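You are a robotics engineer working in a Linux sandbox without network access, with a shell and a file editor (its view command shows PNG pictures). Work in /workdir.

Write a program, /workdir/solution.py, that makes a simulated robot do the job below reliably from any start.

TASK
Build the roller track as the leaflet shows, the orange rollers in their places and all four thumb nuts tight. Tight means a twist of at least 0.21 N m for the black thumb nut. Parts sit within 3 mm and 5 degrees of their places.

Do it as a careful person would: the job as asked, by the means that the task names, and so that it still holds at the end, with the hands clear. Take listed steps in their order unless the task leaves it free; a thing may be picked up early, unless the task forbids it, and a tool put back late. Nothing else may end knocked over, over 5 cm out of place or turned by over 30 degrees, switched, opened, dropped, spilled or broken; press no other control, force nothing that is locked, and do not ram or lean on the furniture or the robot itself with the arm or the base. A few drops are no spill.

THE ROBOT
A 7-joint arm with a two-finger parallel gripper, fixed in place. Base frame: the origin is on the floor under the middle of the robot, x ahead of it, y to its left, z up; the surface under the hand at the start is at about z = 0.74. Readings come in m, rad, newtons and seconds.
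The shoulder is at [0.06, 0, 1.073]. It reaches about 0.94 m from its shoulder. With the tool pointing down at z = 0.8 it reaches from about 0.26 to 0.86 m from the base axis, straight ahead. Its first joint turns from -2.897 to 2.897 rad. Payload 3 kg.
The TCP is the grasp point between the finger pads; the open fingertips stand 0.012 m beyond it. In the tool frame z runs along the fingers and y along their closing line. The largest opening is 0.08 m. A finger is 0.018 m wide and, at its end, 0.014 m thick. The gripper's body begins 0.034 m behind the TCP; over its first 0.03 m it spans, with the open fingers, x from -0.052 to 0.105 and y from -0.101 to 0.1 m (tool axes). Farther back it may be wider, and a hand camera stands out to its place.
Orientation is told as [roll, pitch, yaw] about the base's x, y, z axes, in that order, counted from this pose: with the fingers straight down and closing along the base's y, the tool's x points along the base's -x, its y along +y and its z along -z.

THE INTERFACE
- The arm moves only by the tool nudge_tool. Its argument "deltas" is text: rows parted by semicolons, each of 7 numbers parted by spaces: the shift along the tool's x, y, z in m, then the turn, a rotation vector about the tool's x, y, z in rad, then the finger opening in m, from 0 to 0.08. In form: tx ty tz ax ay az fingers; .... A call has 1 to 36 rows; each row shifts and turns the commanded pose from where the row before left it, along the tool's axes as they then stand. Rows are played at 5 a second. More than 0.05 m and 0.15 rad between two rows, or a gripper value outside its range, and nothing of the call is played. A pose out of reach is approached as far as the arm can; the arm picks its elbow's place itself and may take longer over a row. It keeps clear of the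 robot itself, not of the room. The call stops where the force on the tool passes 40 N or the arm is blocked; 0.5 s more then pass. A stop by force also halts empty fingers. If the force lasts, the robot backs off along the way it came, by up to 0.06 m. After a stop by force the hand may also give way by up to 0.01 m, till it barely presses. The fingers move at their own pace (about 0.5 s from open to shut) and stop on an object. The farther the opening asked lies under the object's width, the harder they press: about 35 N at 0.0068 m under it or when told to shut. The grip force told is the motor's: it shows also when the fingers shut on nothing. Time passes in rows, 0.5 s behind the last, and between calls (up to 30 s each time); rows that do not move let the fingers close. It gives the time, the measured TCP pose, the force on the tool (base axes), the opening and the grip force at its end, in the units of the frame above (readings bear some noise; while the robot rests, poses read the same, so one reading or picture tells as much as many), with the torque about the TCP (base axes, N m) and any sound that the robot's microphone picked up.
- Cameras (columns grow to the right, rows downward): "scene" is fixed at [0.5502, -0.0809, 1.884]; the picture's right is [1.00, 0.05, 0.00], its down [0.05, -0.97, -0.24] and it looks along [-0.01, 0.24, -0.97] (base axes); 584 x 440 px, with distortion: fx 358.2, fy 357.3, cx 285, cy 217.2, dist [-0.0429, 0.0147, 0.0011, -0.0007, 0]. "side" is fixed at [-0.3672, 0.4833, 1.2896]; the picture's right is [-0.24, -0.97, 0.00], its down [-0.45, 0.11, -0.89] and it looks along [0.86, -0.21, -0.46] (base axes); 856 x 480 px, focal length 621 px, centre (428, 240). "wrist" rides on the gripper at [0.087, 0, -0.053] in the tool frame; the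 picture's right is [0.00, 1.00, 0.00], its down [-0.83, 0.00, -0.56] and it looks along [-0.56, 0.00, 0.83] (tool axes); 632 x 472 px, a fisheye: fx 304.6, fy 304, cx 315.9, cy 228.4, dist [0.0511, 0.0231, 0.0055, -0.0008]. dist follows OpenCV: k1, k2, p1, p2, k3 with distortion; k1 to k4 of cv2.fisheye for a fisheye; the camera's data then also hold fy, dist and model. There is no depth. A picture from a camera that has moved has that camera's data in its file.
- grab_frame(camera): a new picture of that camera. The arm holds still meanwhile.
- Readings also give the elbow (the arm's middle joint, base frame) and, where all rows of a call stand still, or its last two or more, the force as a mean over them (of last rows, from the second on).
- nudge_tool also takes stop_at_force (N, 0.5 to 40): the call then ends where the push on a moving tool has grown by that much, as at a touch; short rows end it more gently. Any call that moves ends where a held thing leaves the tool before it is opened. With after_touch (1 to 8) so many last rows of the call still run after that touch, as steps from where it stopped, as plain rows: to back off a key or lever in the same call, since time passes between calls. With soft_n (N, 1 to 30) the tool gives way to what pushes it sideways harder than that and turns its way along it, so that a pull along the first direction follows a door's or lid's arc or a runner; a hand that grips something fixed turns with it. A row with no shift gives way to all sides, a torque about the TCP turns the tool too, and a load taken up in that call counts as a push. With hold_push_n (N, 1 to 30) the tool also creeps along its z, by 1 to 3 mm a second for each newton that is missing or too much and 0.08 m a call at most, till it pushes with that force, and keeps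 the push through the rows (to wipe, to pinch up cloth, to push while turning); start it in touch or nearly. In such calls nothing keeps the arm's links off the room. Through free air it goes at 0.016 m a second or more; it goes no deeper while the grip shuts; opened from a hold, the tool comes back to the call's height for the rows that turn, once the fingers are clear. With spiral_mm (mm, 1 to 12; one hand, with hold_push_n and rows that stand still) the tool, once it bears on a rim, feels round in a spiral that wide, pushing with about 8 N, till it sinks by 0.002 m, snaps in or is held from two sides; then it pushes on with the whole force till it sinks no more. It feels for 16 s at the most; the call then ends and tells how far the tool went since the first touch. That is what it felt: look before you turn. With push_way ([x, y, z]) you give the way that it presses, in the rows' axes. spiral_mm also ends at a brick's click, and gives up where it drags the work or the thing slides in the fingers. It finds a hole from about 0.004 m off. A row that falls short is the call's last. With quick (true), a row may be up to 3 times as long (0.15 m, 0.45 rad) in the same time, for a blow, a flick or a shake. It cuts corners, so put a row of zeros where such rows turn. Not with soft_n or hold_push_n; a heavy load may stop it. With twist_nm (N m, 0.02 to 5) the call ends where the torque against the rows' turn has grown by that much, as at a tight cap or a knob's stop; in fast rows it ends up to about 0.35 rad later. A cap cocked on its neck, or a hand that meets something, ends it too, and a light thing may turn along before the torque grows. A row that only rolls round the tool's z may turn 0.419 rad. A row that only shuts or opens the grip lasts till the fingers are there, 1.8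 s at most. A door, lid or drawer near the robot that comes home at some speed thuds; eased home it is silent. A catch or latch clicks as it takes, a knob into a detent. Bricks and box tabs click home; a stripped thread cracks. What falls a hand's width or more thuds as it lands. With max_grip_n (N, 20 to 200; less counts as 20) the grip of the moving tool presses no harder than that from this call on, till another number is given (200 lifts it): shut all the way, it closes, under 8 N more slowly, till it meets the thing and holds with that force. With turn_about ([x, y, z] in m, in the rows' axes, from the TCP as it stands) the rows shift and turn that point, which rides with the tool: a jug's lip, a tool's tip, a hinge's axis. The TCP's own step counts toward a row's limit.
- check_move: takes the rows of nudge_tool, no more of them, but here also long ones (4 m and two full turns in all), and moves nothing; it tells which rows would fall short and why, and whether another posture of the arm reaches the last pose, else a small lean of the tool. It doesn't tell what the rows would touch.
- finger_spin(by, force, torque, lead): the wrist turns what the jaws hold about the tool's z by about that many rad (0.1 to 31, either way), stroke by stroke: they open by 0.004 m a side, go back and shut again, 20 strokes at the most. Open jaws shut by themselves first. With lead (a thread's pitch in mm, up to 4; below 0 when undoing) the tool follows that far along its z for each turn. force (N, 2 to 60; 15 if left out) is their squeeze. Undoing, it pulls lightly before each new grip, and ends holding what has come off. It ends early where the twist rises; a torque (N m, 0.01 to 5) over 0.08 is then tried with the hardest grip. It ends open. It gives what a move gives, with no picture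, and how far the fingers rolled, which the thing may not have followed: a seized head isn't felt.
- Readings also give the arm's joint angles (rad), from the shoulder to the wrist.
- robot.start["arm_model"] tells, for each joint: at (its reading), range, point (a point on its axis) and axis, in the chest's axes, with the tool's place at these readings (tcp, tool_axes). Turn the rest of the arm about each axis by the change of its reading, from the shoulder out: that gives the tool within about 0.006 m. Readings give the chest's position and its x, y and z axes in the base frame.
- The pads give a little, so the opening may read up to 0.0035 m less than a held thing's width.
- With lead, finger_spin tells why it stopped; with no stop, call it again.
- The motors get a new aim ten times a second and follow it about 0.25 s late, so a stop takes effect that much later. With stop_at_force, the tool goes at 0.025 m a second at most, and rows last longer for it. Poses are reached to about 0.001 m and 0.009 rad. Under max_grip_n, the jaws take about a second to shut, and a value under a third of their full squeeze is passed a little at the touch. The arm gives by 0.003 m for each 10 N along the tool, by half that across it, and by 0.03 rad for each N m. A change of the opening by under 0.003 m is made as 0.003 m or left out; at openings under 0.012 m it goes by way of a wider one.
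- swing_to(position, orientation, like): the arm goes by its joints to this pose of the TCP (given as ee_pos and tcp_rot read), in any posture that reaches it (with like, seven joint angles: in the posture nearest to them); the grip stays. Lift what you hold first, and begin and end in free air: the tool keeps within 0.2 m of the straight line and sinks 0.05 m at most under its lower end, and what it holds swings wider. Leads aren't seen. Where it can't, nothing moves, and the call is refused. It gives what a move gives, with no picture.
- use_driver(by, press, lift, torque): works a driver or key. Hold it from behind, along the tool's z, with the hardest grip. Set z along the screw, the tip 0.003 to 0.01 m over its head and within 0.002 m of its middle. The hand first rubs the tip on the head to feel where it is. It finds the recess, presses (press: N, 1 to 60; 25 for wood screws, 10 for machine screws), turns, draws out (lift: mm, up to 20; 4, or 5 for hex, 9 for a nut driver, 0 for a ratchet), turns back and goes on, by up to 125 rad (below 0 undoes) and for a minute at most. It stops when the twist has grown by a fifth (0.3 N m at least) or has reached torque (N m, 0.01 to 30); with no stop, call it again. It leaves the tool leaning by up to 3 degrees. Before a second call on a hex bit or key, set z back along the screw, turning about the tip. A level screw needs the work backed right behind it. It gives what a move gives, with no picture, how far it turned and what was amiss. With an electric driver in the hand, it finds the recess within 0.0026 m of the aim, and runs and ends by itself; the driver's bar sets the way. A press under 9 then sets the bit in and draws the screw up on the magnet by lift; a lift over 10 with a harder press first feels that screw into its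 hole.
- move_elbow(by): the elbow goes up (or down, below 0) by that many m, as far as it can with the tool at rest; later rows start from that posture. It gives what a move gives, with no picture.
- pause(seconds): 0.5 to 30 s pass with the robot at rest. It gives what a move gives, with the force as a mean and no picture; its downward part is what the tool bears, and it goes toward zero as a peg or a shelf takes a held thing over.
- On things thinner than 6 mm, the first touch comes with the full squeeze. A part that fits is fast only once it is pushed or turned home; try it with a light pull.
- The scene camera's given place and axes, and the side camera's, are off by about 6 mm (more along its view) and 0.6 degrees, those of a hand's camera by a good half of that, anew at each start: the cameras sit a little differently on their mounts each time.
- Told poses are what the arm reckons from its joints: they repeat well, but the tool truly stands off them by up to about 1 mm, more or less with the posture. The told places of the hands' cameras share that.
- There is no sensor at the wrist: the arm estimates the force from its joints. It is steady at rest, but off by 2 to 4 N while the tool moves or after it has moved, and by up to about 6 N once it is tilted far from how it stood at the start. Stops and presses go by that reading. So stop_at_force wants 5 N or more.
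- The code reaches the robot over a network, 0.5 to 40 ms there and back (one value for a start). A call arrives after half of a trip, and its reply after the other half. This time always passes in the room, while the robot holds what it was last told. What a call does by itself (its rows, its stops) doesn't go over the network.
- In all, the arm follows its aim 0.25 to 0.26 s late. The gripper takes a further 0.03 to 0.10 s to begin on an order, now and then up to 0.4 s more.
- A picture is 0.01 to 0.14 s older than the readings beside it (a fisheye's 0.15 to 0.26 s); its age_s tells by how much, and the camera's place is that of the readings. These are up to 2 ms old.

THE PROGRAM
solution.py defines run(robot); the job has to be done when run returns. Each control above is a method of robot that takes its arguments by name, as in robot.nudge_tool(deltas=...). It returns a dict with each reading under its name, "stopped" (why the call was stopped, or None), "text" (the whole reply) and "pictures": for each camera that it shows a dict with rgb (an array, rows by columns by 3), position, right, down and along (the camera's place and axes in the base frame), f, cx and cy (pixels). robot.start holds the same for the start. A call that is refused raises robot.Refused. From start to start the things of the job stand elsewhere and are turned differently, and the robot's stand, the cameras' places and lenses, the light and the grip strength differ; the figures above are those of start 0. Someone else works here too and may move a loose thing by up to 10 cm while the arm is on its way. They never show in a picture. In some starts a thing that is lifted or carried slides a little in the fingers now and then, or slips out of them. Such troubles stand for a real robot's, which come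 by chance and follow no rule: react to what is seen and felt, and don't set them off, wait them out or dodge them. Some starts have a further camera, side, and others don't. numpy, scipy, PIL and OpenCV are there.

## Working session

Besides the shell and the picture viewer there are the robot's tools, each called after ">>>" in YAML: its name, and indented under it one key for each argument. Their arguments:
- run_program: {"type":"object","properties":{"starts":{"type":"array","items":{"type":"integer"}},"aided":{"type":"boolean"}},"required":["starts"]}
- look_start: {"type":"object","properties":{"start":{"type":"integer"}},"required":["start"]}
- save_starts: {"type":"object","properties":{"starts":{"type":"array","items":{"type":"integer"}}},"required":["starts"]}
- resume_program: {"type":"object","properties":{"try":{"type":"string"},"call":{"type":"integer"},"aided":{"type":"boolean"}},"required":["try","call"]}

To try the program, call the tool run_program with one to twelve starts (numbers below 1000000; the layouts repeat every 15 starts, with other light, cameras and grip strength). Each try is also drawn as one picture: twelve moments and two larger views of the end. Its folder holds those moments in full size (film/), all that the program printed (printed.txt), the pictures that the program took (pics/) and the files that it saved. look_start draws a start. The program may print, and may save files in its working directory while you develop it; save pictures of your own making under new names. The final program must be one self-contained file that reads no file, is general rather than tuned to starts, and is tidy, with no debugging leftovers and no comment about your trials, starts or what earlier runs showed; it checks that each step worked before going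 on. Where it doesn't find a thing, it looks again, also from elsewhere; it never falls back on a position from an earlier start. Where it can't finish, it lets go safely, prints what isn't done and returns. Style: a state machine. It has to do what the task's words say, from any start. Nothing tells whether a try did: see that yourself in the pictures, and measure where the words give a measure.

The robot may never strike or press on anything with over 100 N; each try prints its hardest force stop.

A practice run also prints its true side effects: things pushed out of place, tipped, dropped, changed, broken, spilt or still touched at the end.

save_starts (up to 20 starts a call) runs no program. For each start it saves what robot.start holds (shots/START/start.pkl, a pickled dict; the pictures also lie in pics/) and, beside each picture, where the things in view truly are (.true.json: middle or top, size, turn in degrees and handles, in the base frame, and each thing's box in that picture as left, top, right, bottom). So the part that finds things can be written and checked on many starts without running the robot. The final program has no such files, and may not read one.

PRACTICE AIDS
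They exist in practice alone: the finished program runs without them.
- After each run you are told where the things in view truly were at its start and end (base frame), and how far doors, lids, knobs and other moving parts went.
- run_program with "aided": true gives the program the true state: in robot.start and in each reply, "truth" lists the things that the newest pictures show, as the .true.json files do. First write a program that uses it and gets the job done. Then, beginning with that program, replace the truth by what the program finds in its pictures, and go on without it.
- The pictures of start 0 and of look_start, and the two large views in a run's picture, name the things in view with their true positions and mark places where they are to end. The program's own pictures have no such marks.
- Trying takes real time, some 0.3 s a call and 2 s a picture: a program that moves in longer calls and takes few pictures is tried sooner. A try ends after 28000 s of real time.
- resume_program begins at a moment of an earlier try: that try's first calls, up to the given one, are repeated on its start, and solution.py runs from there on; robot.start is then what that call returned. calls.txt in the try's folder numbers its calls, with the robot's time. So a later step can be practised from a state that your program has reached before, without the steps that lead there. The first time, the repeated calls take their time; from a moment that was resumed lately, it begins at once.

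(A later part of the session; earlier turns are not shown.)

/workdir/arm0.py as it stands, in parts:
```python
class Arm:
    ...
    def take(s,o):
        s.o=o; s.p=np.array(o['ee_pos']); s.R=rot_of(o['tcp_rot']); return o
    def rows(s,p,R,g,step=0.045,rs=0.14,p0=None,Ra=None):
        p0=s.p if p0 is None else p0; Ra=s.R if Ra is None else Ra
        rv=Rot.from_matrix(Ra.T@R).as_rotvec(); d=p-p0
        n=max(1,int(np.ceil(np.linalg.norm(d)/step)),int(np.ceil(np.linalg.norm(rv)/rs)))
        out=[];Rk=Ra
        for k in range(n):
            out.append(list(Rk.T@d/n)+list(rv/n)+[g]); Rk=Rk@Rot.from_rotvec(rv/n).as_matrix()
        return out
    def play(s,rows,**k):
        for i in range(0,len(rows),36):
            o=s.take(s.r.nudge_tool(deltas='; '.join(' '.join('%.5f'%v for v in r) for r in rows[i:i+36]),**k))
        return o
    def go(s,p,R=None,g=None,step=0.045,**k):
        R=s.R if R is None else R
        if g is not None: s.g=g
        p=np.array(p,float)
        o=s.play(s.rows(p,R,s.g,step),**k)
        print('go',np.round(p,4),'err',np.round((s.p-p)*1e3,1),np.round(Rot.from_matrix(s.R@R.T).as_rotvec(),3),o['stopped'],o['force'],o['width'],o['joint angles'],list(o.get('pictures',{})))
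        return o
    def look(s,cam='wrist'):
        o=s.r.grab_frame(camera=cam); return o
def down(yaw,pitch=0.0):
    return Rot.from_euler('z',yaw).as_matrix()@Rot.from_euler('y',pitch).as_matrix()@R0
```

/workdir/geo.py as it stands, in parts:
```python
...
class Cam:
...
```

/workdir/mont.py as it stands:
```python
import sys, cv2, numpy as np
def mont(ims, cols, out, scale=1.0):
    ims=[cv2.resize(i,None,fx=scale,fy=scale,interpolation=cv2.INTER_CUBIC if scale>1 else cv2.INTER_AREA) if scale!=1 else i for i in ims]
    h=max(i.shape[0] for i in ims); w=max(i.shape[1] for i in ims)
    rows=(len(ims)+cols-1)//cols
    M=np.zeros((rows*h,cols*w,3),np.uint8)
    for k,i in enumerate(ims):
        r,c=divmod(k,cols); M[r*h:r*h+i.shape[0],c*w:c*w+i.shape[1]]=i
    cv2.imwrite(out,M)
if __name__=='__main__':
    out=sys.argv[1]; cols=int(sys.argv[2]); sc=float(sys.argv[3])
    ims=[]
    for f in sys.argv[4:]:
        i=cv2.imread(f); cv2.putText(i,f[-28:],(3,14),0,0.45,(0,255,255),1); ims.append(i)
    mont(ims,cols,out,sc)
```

View /workdir/v/a.png

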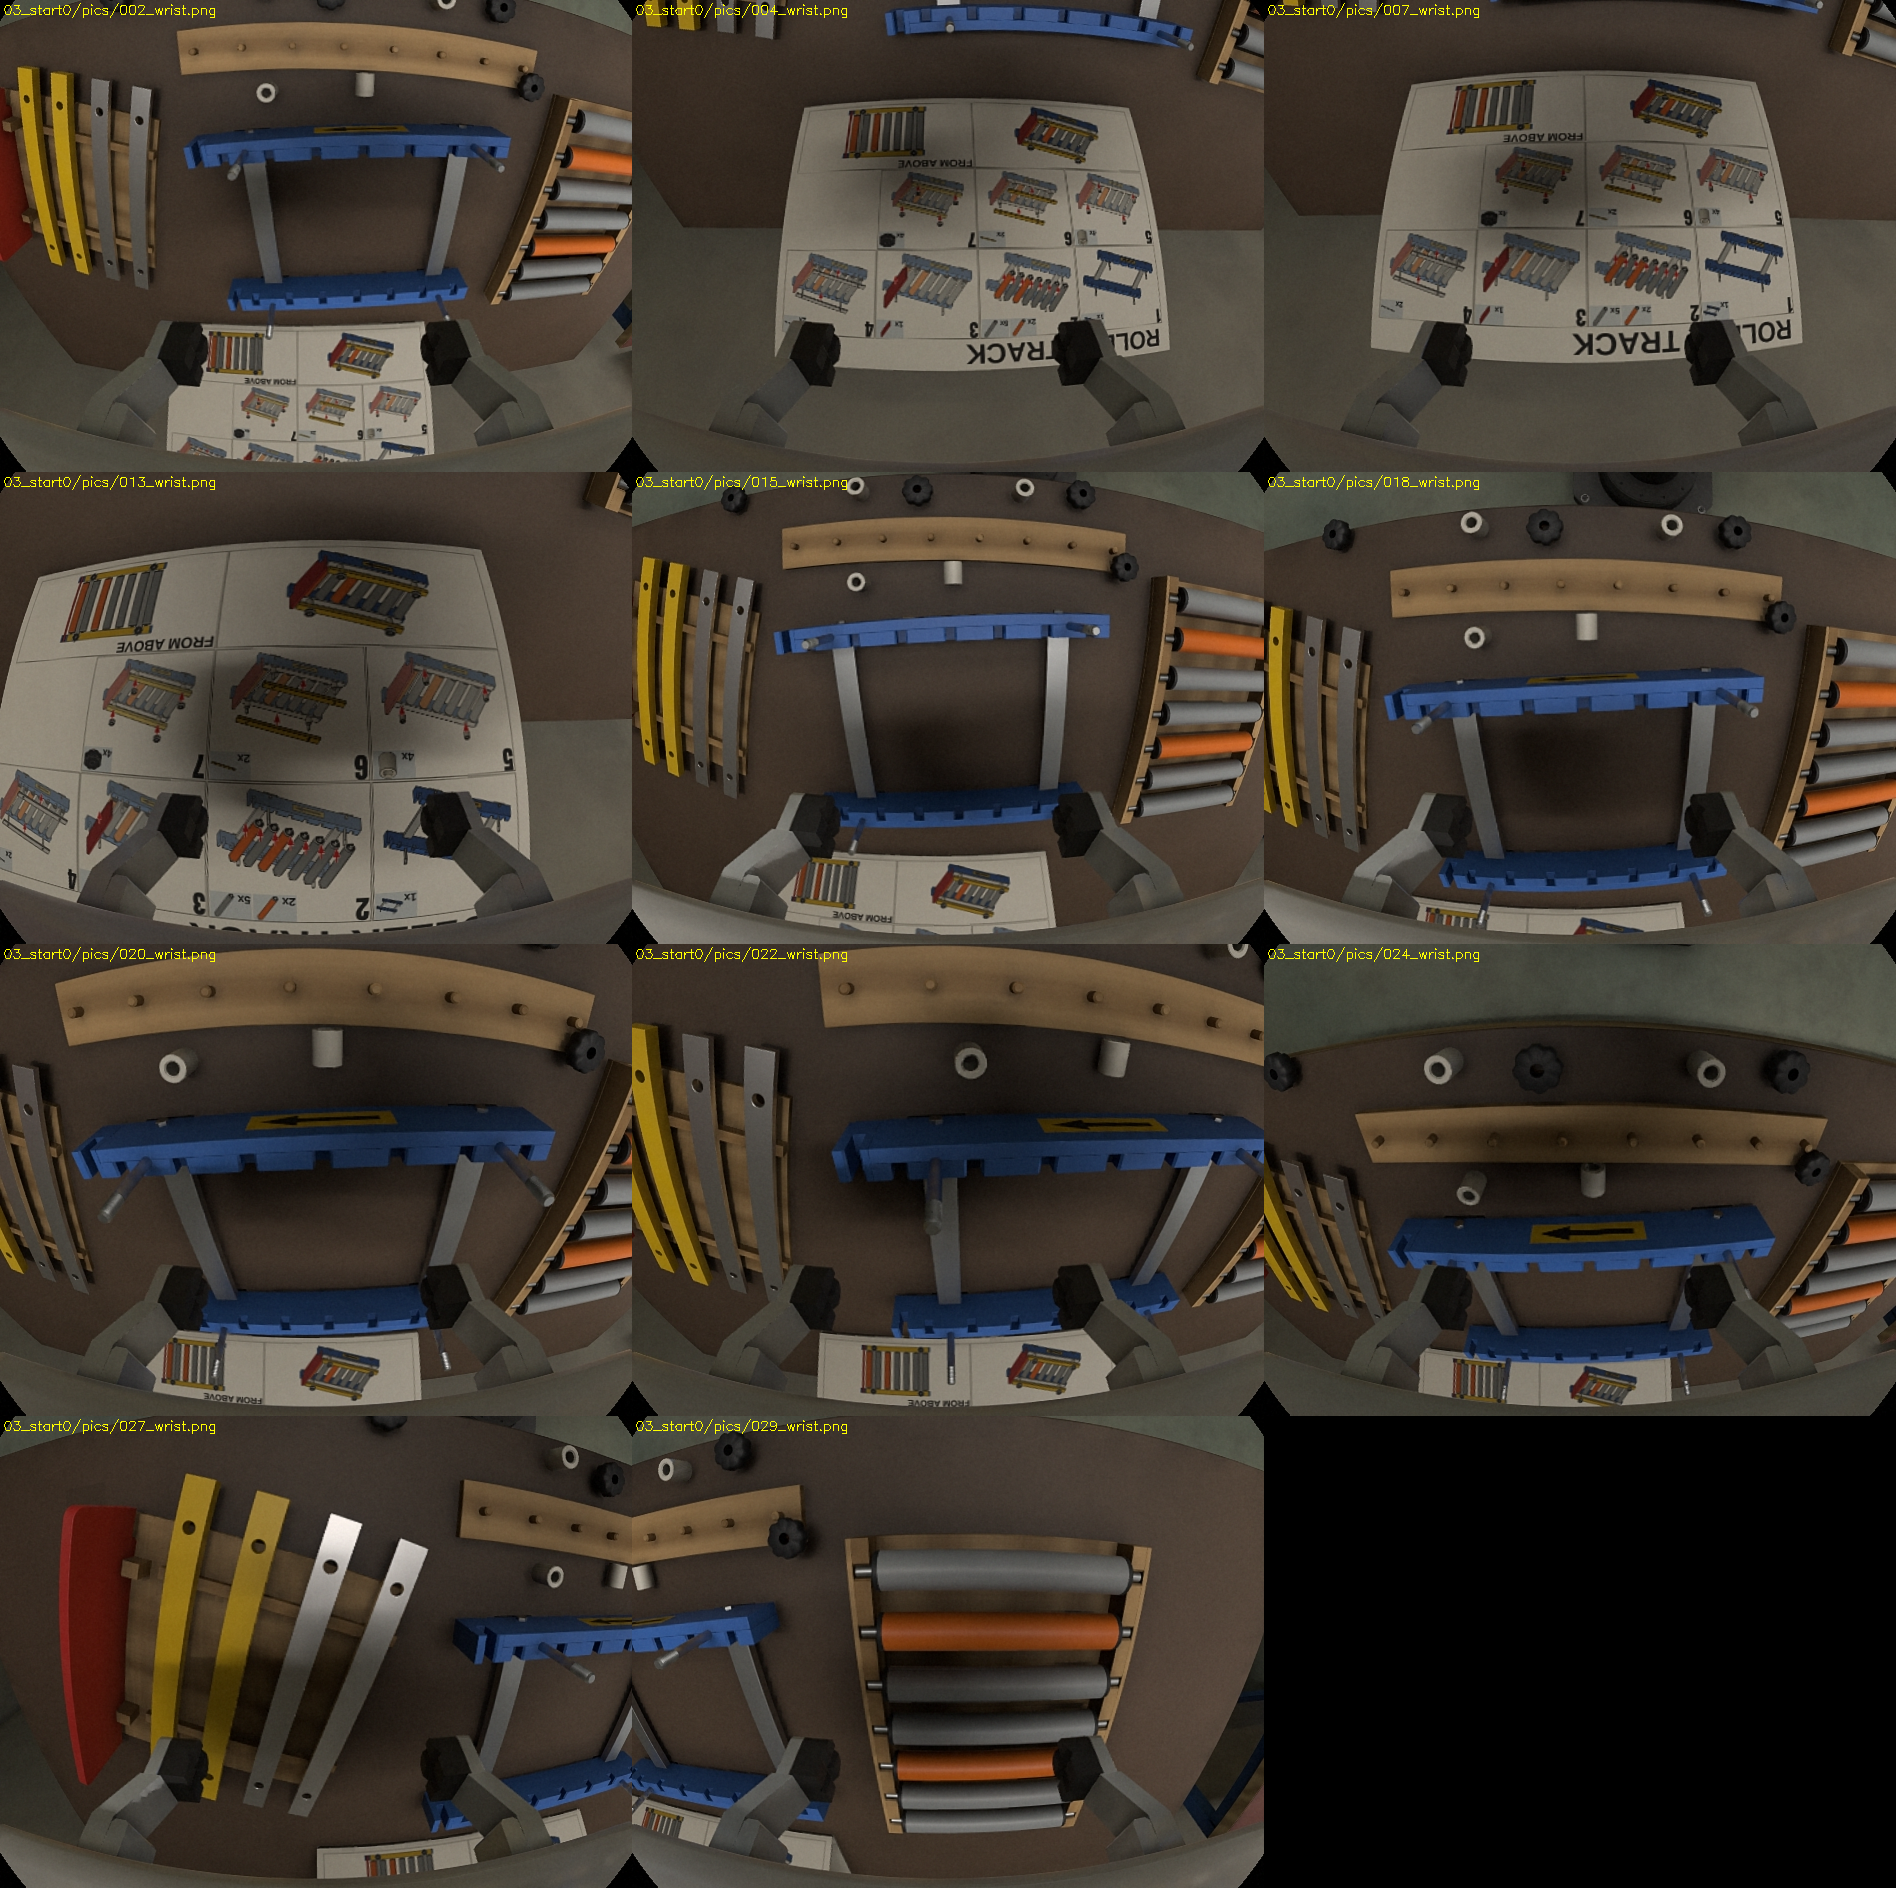

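View /workdir/v/leaf007.png

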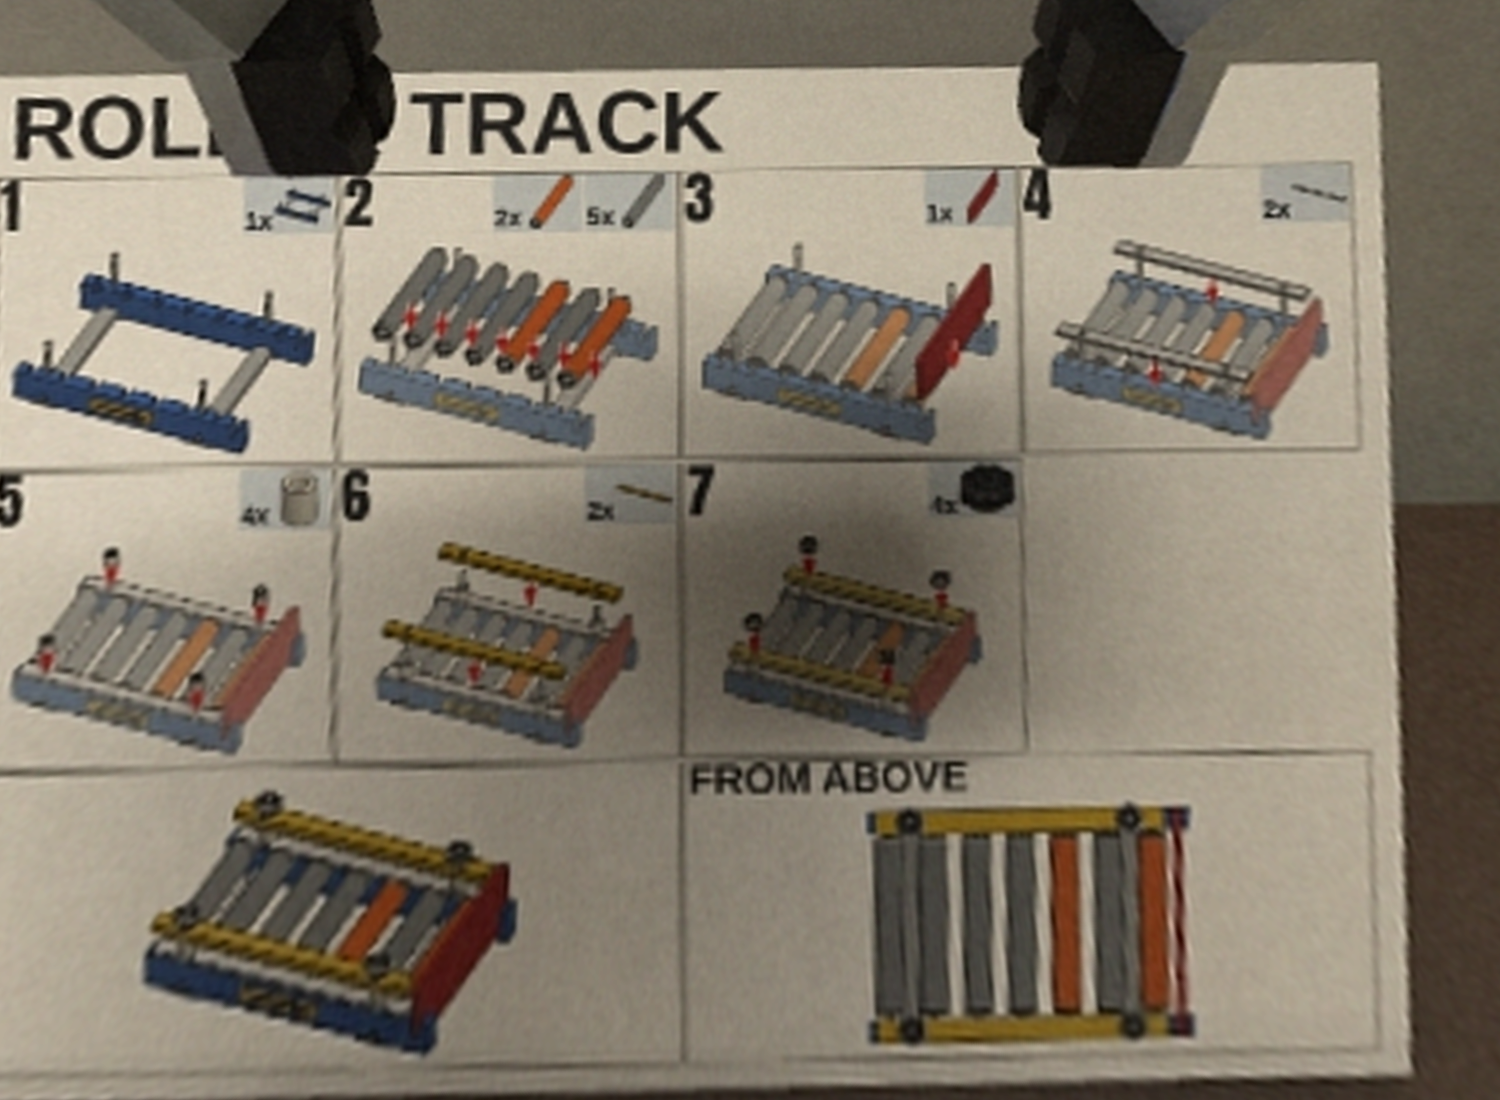

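```bash
cd /workdir; python3 -c "
import cv2,numpy as np
from mont import mont
c={0:(420,165),1:(348,122),2:(350,105),3:(252,120),4:(237,349),5:(222,122),6:(238,120),7:(216,156),8:(183,137),9:(268,114),10:(266,112),11:(292,88),12:(331,127),13:(283,143),14:(283,362)}
ims=[]
for s,(x,y) in c.items():
    im=cv2.imread(f'shots/{s}/pics/000_scene.png')
    ims.append(cv2.convertScaleAbs(cv2.resize(im[y-35:y+35,x-35:x+35],None,fx=5,fy=5,interpolation=cv2.INTER_CUBIC),alpha=1.4))
mont(ims,5,'v/a.png')
"
```

```text
(no output)
```

View /workdir/v/a.png

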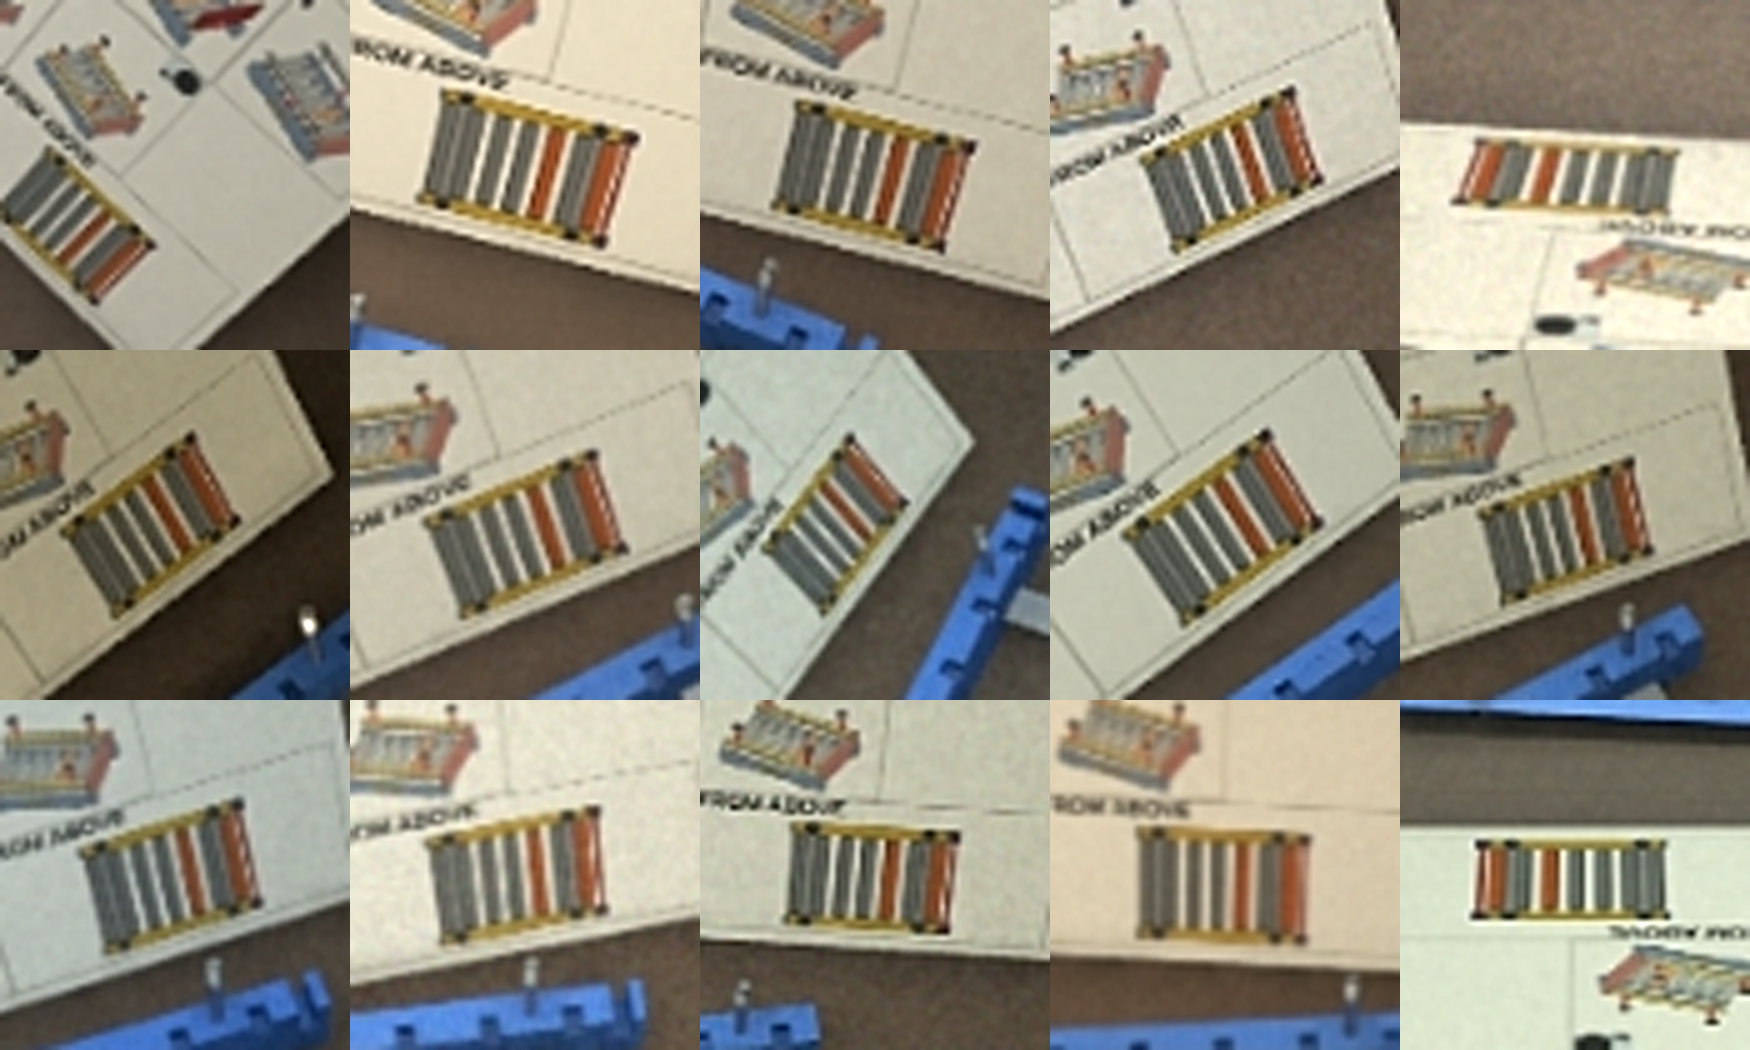

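>>> save_starts:
  starts: [15,16,17,18,19,20,21,22,23,24,25,26,27,28,29,1000,2001,3002,4003,5004]

```text
shots/15: start.pkl, pics/000_scene.true.json, pics/000_wrist.true.json, pics/000_side.true.json
shots/16: start.pkl, pics/000_scene.true.json, pics/000_wrist.true.json, pics/000_side.true.json
shots/17: start.pkl, pics/000_scene.true.json, pics/000_wrist.true.json, pics/000_side.true.json
shots/18: start.pkl, pics/000_scene.true.json, pics/000_wrist.true.json, pics/000_side.true.json
shots/19: start.pkl, pics/000_scene.true.json, pics/000_wrist.true.json, pics/000_side.true.json
shots/20: start.pkl, pics/000_scene.true.json, pics/000_wrist.true.json, pics/000_side.true.json
shots/21: start.pkl, pics/000_scene.true.json, pics/000_wrist.true.json, pics/000_side.true.json
shots/22: start.pkl, pics/000_scene.true.json, pics/000_wrist.true.json, pics/000_side.true.json
shots/23: start.pkl, pics/000_scene.true.json, pics/000_wrist.true.json, pics/000_side.true.json
shots/24: start.pkl, pics/000_scene.true.json, pics/000_wrist.true.json, pics/000_side.true.json
shots/25: start.pkl, pics/000_scene.true.json, pics/000_wrist.true.json, pics/000_side.true.json
shots/26: start.pkl, pics/000_scene.true.json, pics/000_wrist.true.json, pics/000_side.true.json
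shots/27: start.pkl, pics/000_scene.true.json, pics/000_wrist.true.json, pics/000_side.true.json
shots/28: start.pkl, pics/000_scene.true.json, pics/000_wrist.true.json, pics/000_side.true.json
shots/29: start.pkl, pics/000_scene.true.json, pics/000_wrist.true.json, pics/000_side.true.json
shots/1000: start.pkl, pics/000_scene.true.json, pics/000_wrist.true.json, pics/000_side.true.json
shots/2001: start.pkl, pics/000_scene.true.json, pics/000_wrist.true.json, pics/000_side.true.json
shots/3002: start.pkl, pics/000_scene.true.json, pics/000_wrist.true.json, pics/000_side.true.json
shots/4003: start.pkl, pics/000_scene.true.json, pics/000_wrist.true.json, pics/000_side.true.json
shots/5004: start.pkl, pics/000_scene.true.json, pics/000_wrist.true.json, pics/000_side.true.json
```

```bash
cd /workdir; python3 mont.py v/a.png 4 0.8 shots/{15,16,17,18,19,20,21,22,23,24,25,26,27,28,29,1000,2001,3002,4003,5004}/pics/000_scene.png; python3 mont.py v/b.png 4 0.75 shots/{15,16,17,18,19,20,21,22,23,24,25,26,27,28,29,1000,2001,3002,4003,5004}/pics/000_wrist.png
```

```text
(no output)
```

View /workdir/v/a.png

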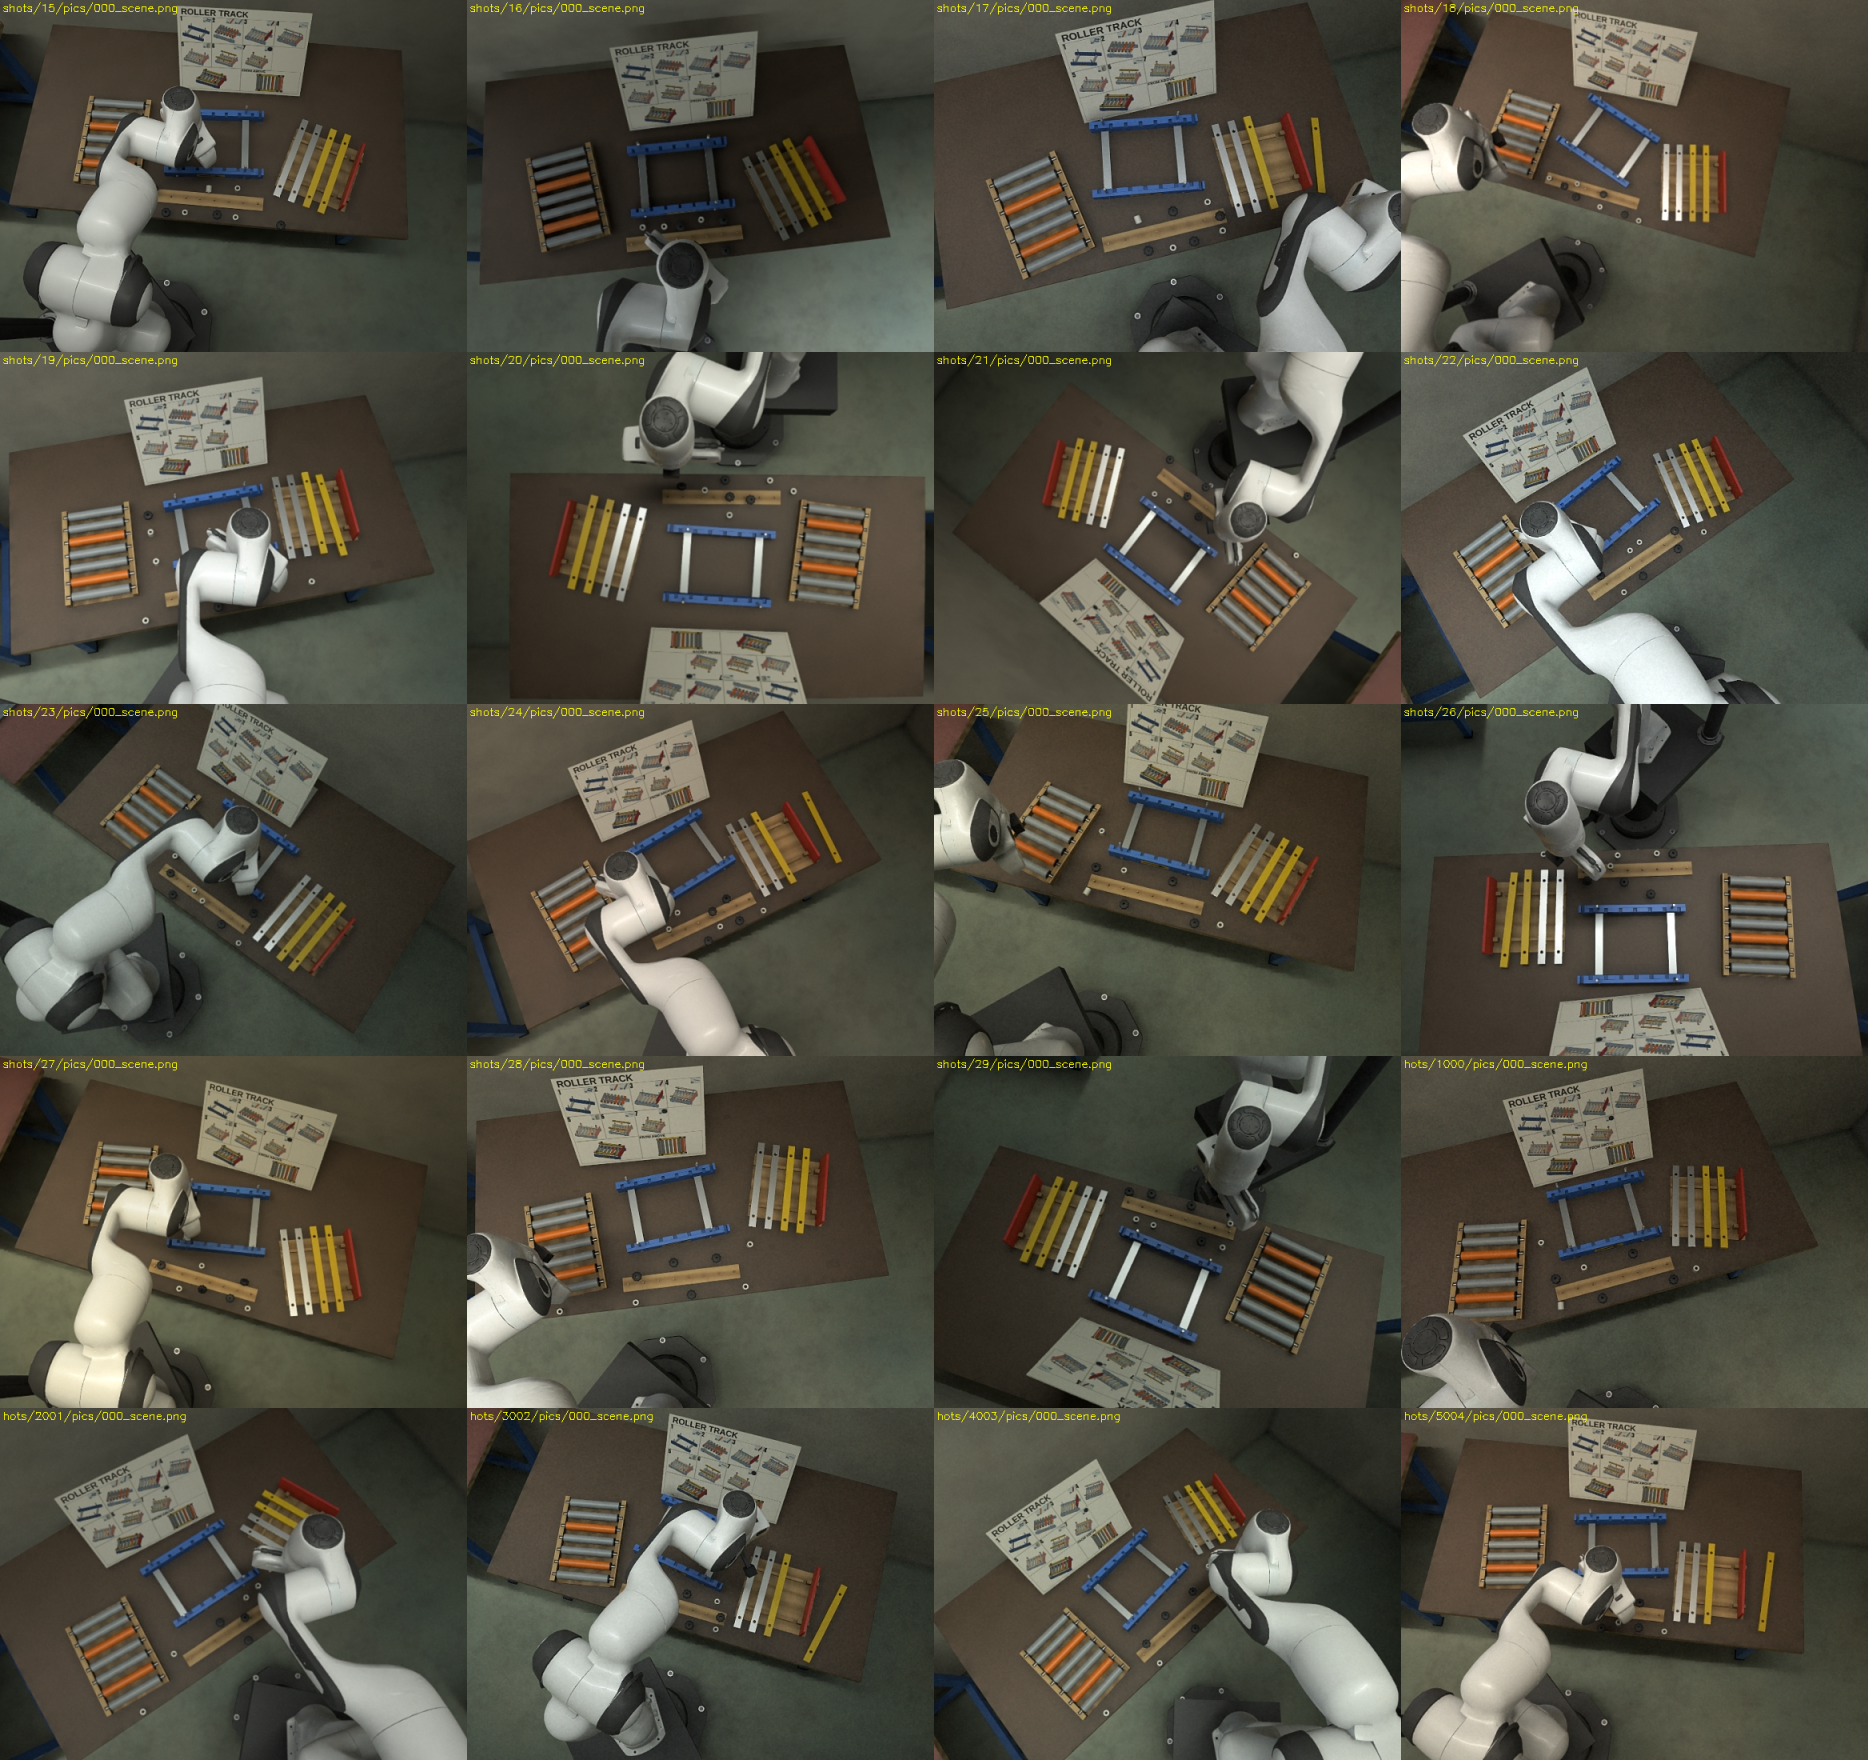

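View /workdir/v/b.png

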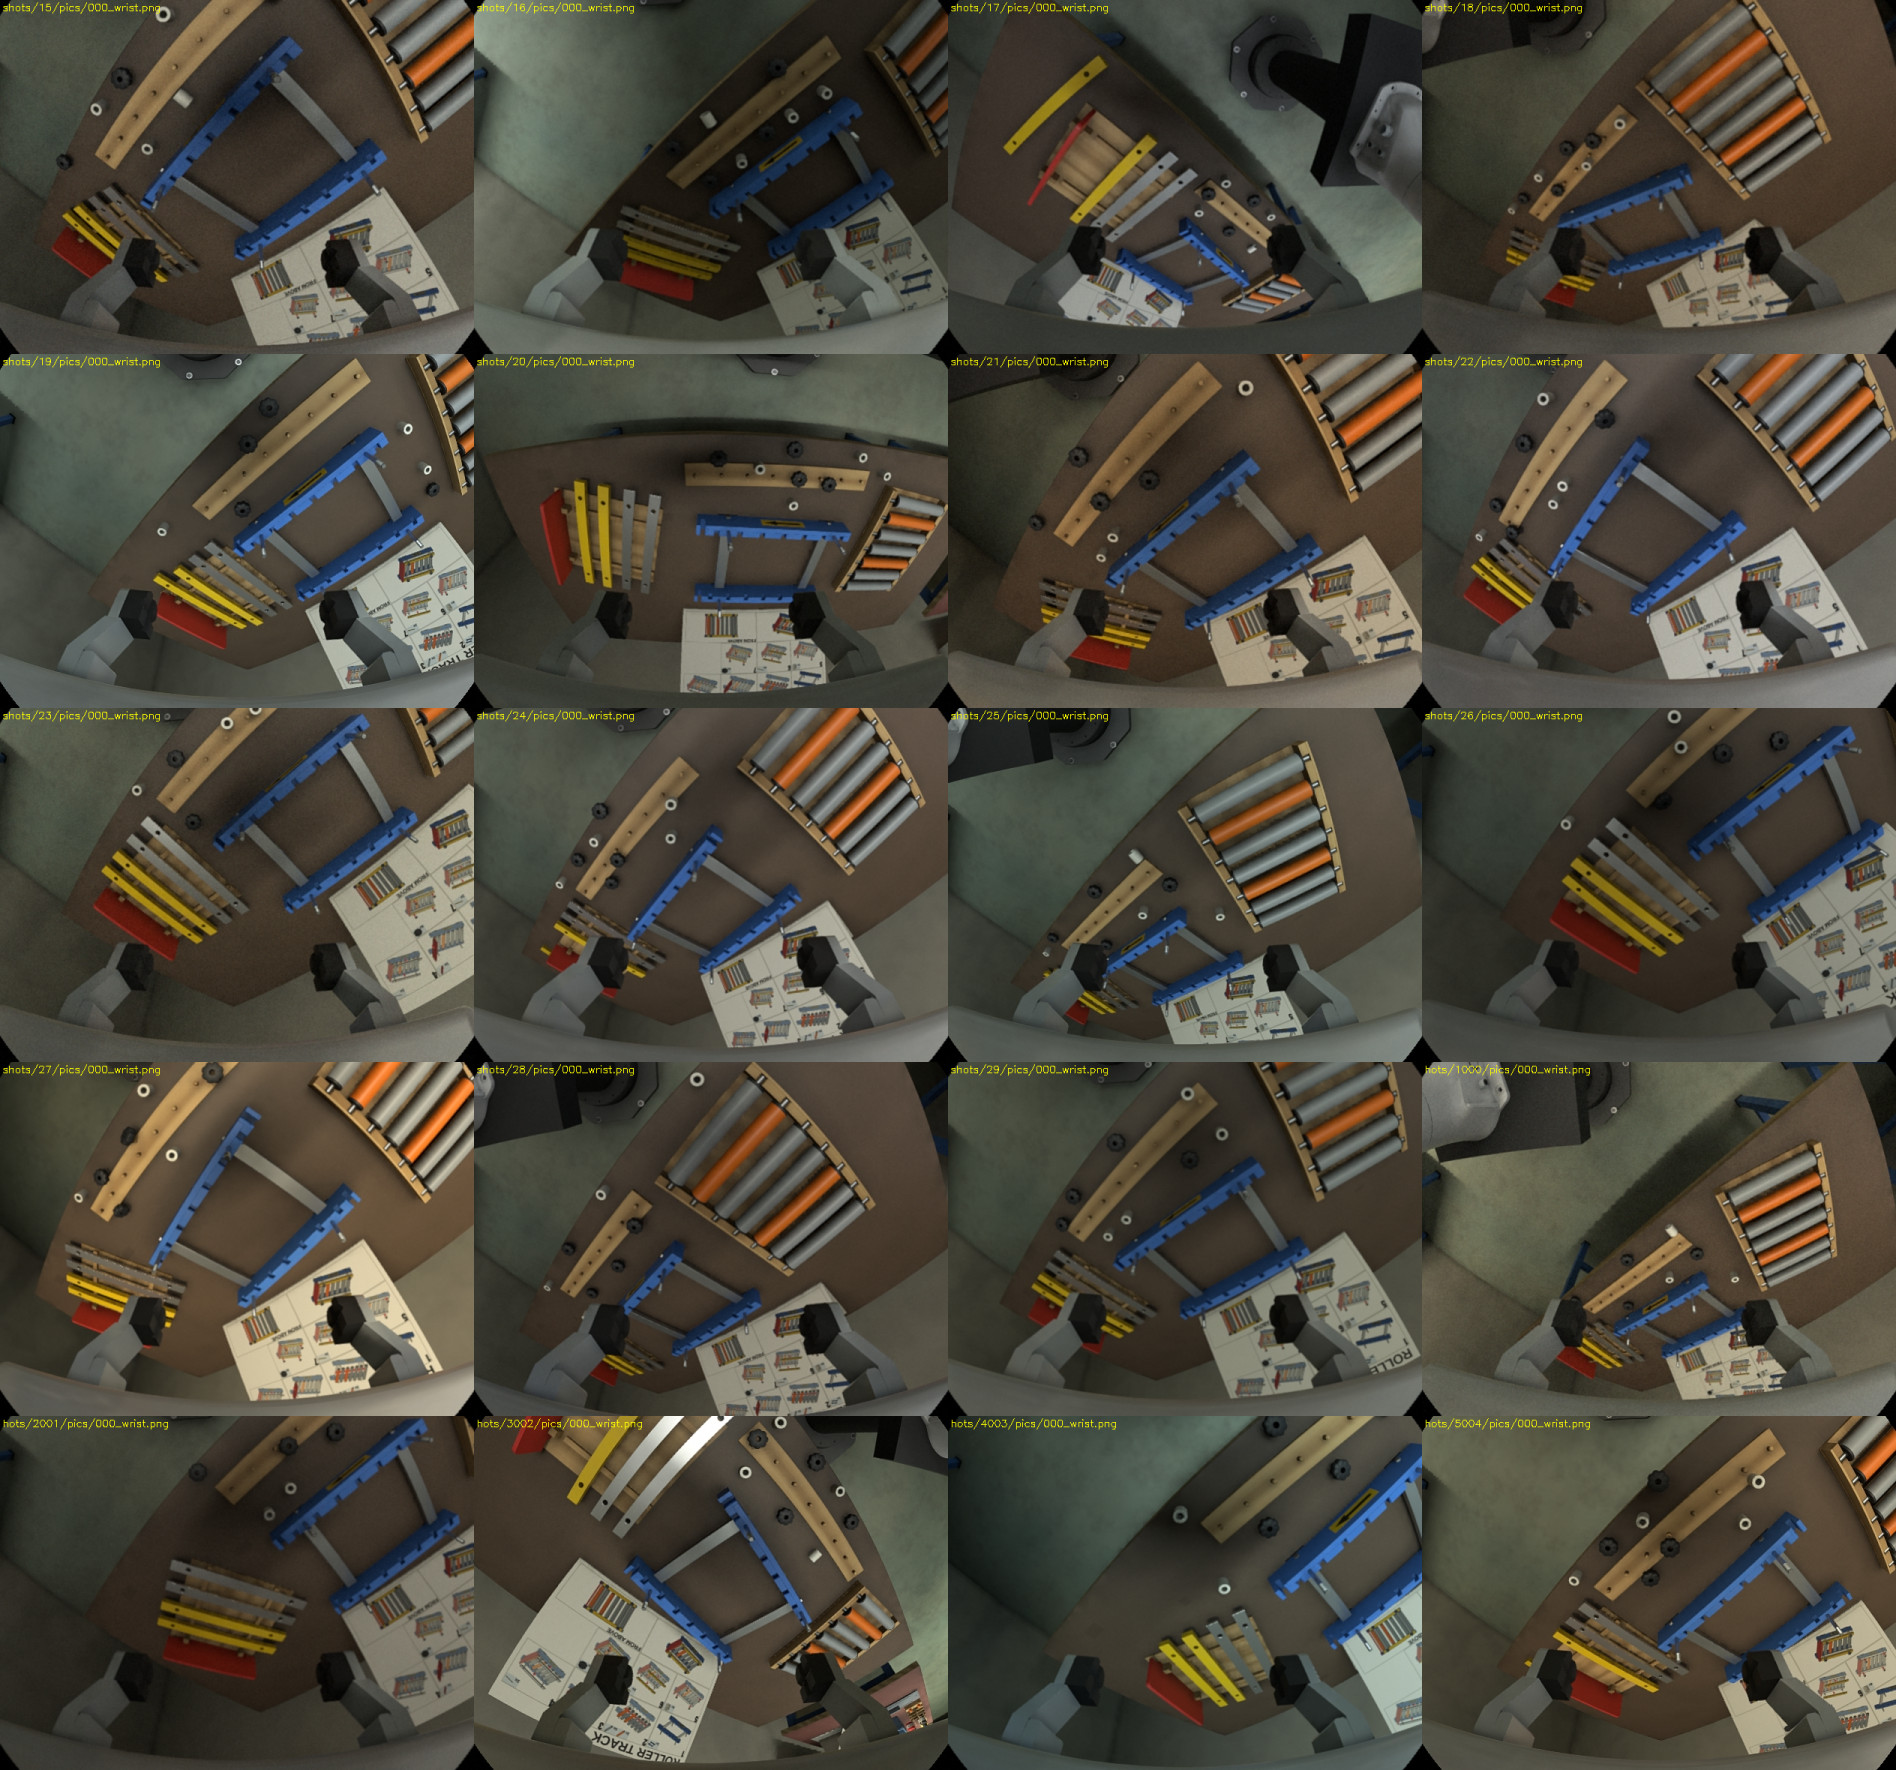

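```bash
cd /workdir
cat > ex1.py <<'E'
def run(robot):
    import pickle
    a=Arm(robot)
    yaw=np.radians(48)
    n=np.array([np.cos(yaw),np.sin(yaw),0]); l=np.array([-n[1],n[0],0])
    f=np.array([0.593,0.303,0.78])
    def show(t,p,R):
        print(t,a.o['time_s'],np.round((a.p-p)*1e3,1),np.round(Rot.from_matrix(a.R@R.T).as_rotvec(),3),a.o['force'],a.o['joint angles'])
    for p,R in [(f+[0,0,0.2],down(yaw)),(f+[0,0,0.1]-n*0.15,down(yaw)),(f+[0,0,0.1]+l*0.15,down(yaw-1.57))]:
        a.go(p,R)
        for k in range(2):
            a.play([[0]*6+[0.08]]*2); show('still',p,R)
        a.take(robot.pause(seconds=1)); show('pause',p,R)
        for k in range(4):
            a.play(a.rows(p,R,0.08)+[[0]*6+[0.08]]); show('corr',p,R)
        for k in range(5):
            a.play([[0.0003,0,0,0,0,0.002,0.08]]+[[0]*6+[0.08]]); show('step',p,R)
    def shot(p,R):
        a.play(a.rows(np.array(p),R,0.08)+[[0]*6+[0.08]]*3); show('shot',p,R)
        o=a.look(); c=Cam(o['pictures']['wrist'])
        print('   cam',np.round(a.R.T@(c.p-a.p),4),np.round(c.R@a.R,4).ravel(),o['pictures']['wrist']['age_s'])
    def view(t,d,yw,pitch):
        R=down(yw,pitch); al=R@np.array([-0.563,0,0.826]); shot(t-al*d-R@np.array([0.0866,0,-0.0532]),R)
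    for dy in [0,-np.pi/2,-np.pi*0.8,0,np.pi/2,np.pi*0.8,np.pi/2]:
        shot(f+[0,0,0.2],down(yaw+dy))
    view(f,0.3,yaw,0.6)
    for s in (-1,1):
        for t in (-1,1):
            view(f+l*0.1*s+n*0.1*t,0.2,yaw,0.6)
    view(f+l*0.11-n*0.1+[0,0,0.04],0.14,yaw,-0.2)
    view(f-l*0.11-n*0.1+[0,0,0.04],0.14,yaw,-0.2)
    shot(f+[0,0,0.2],down(yaw))
    view(np.array([0.483,0.067,0.76]),0.16,yaw,0.5)
    view(np.array([0.45,0.1,0.76]),0.14,yaw,-0.2)
    shot(f+[0,0,0.2],down(yaw))
    view(np.array([0.781,0.06,0.76]),0.28,np.radians(28),0.3)
    view(np.array([0.7,0.0,0.76]),0.18,np.radians(28),0.3)
    shot(f+[0,0,0.2],down(yaw))
    view(np.array([0.31,0.5,0.77]),0.22,np.radians(46),0.6)
    view(np.array([0.31,0.5,0.77])-l*0.1,0.15,np.radians(46+90),0.0)
E
cat geo.py arm0.py ex1.py > solution.py
```

```text
(no output)
```

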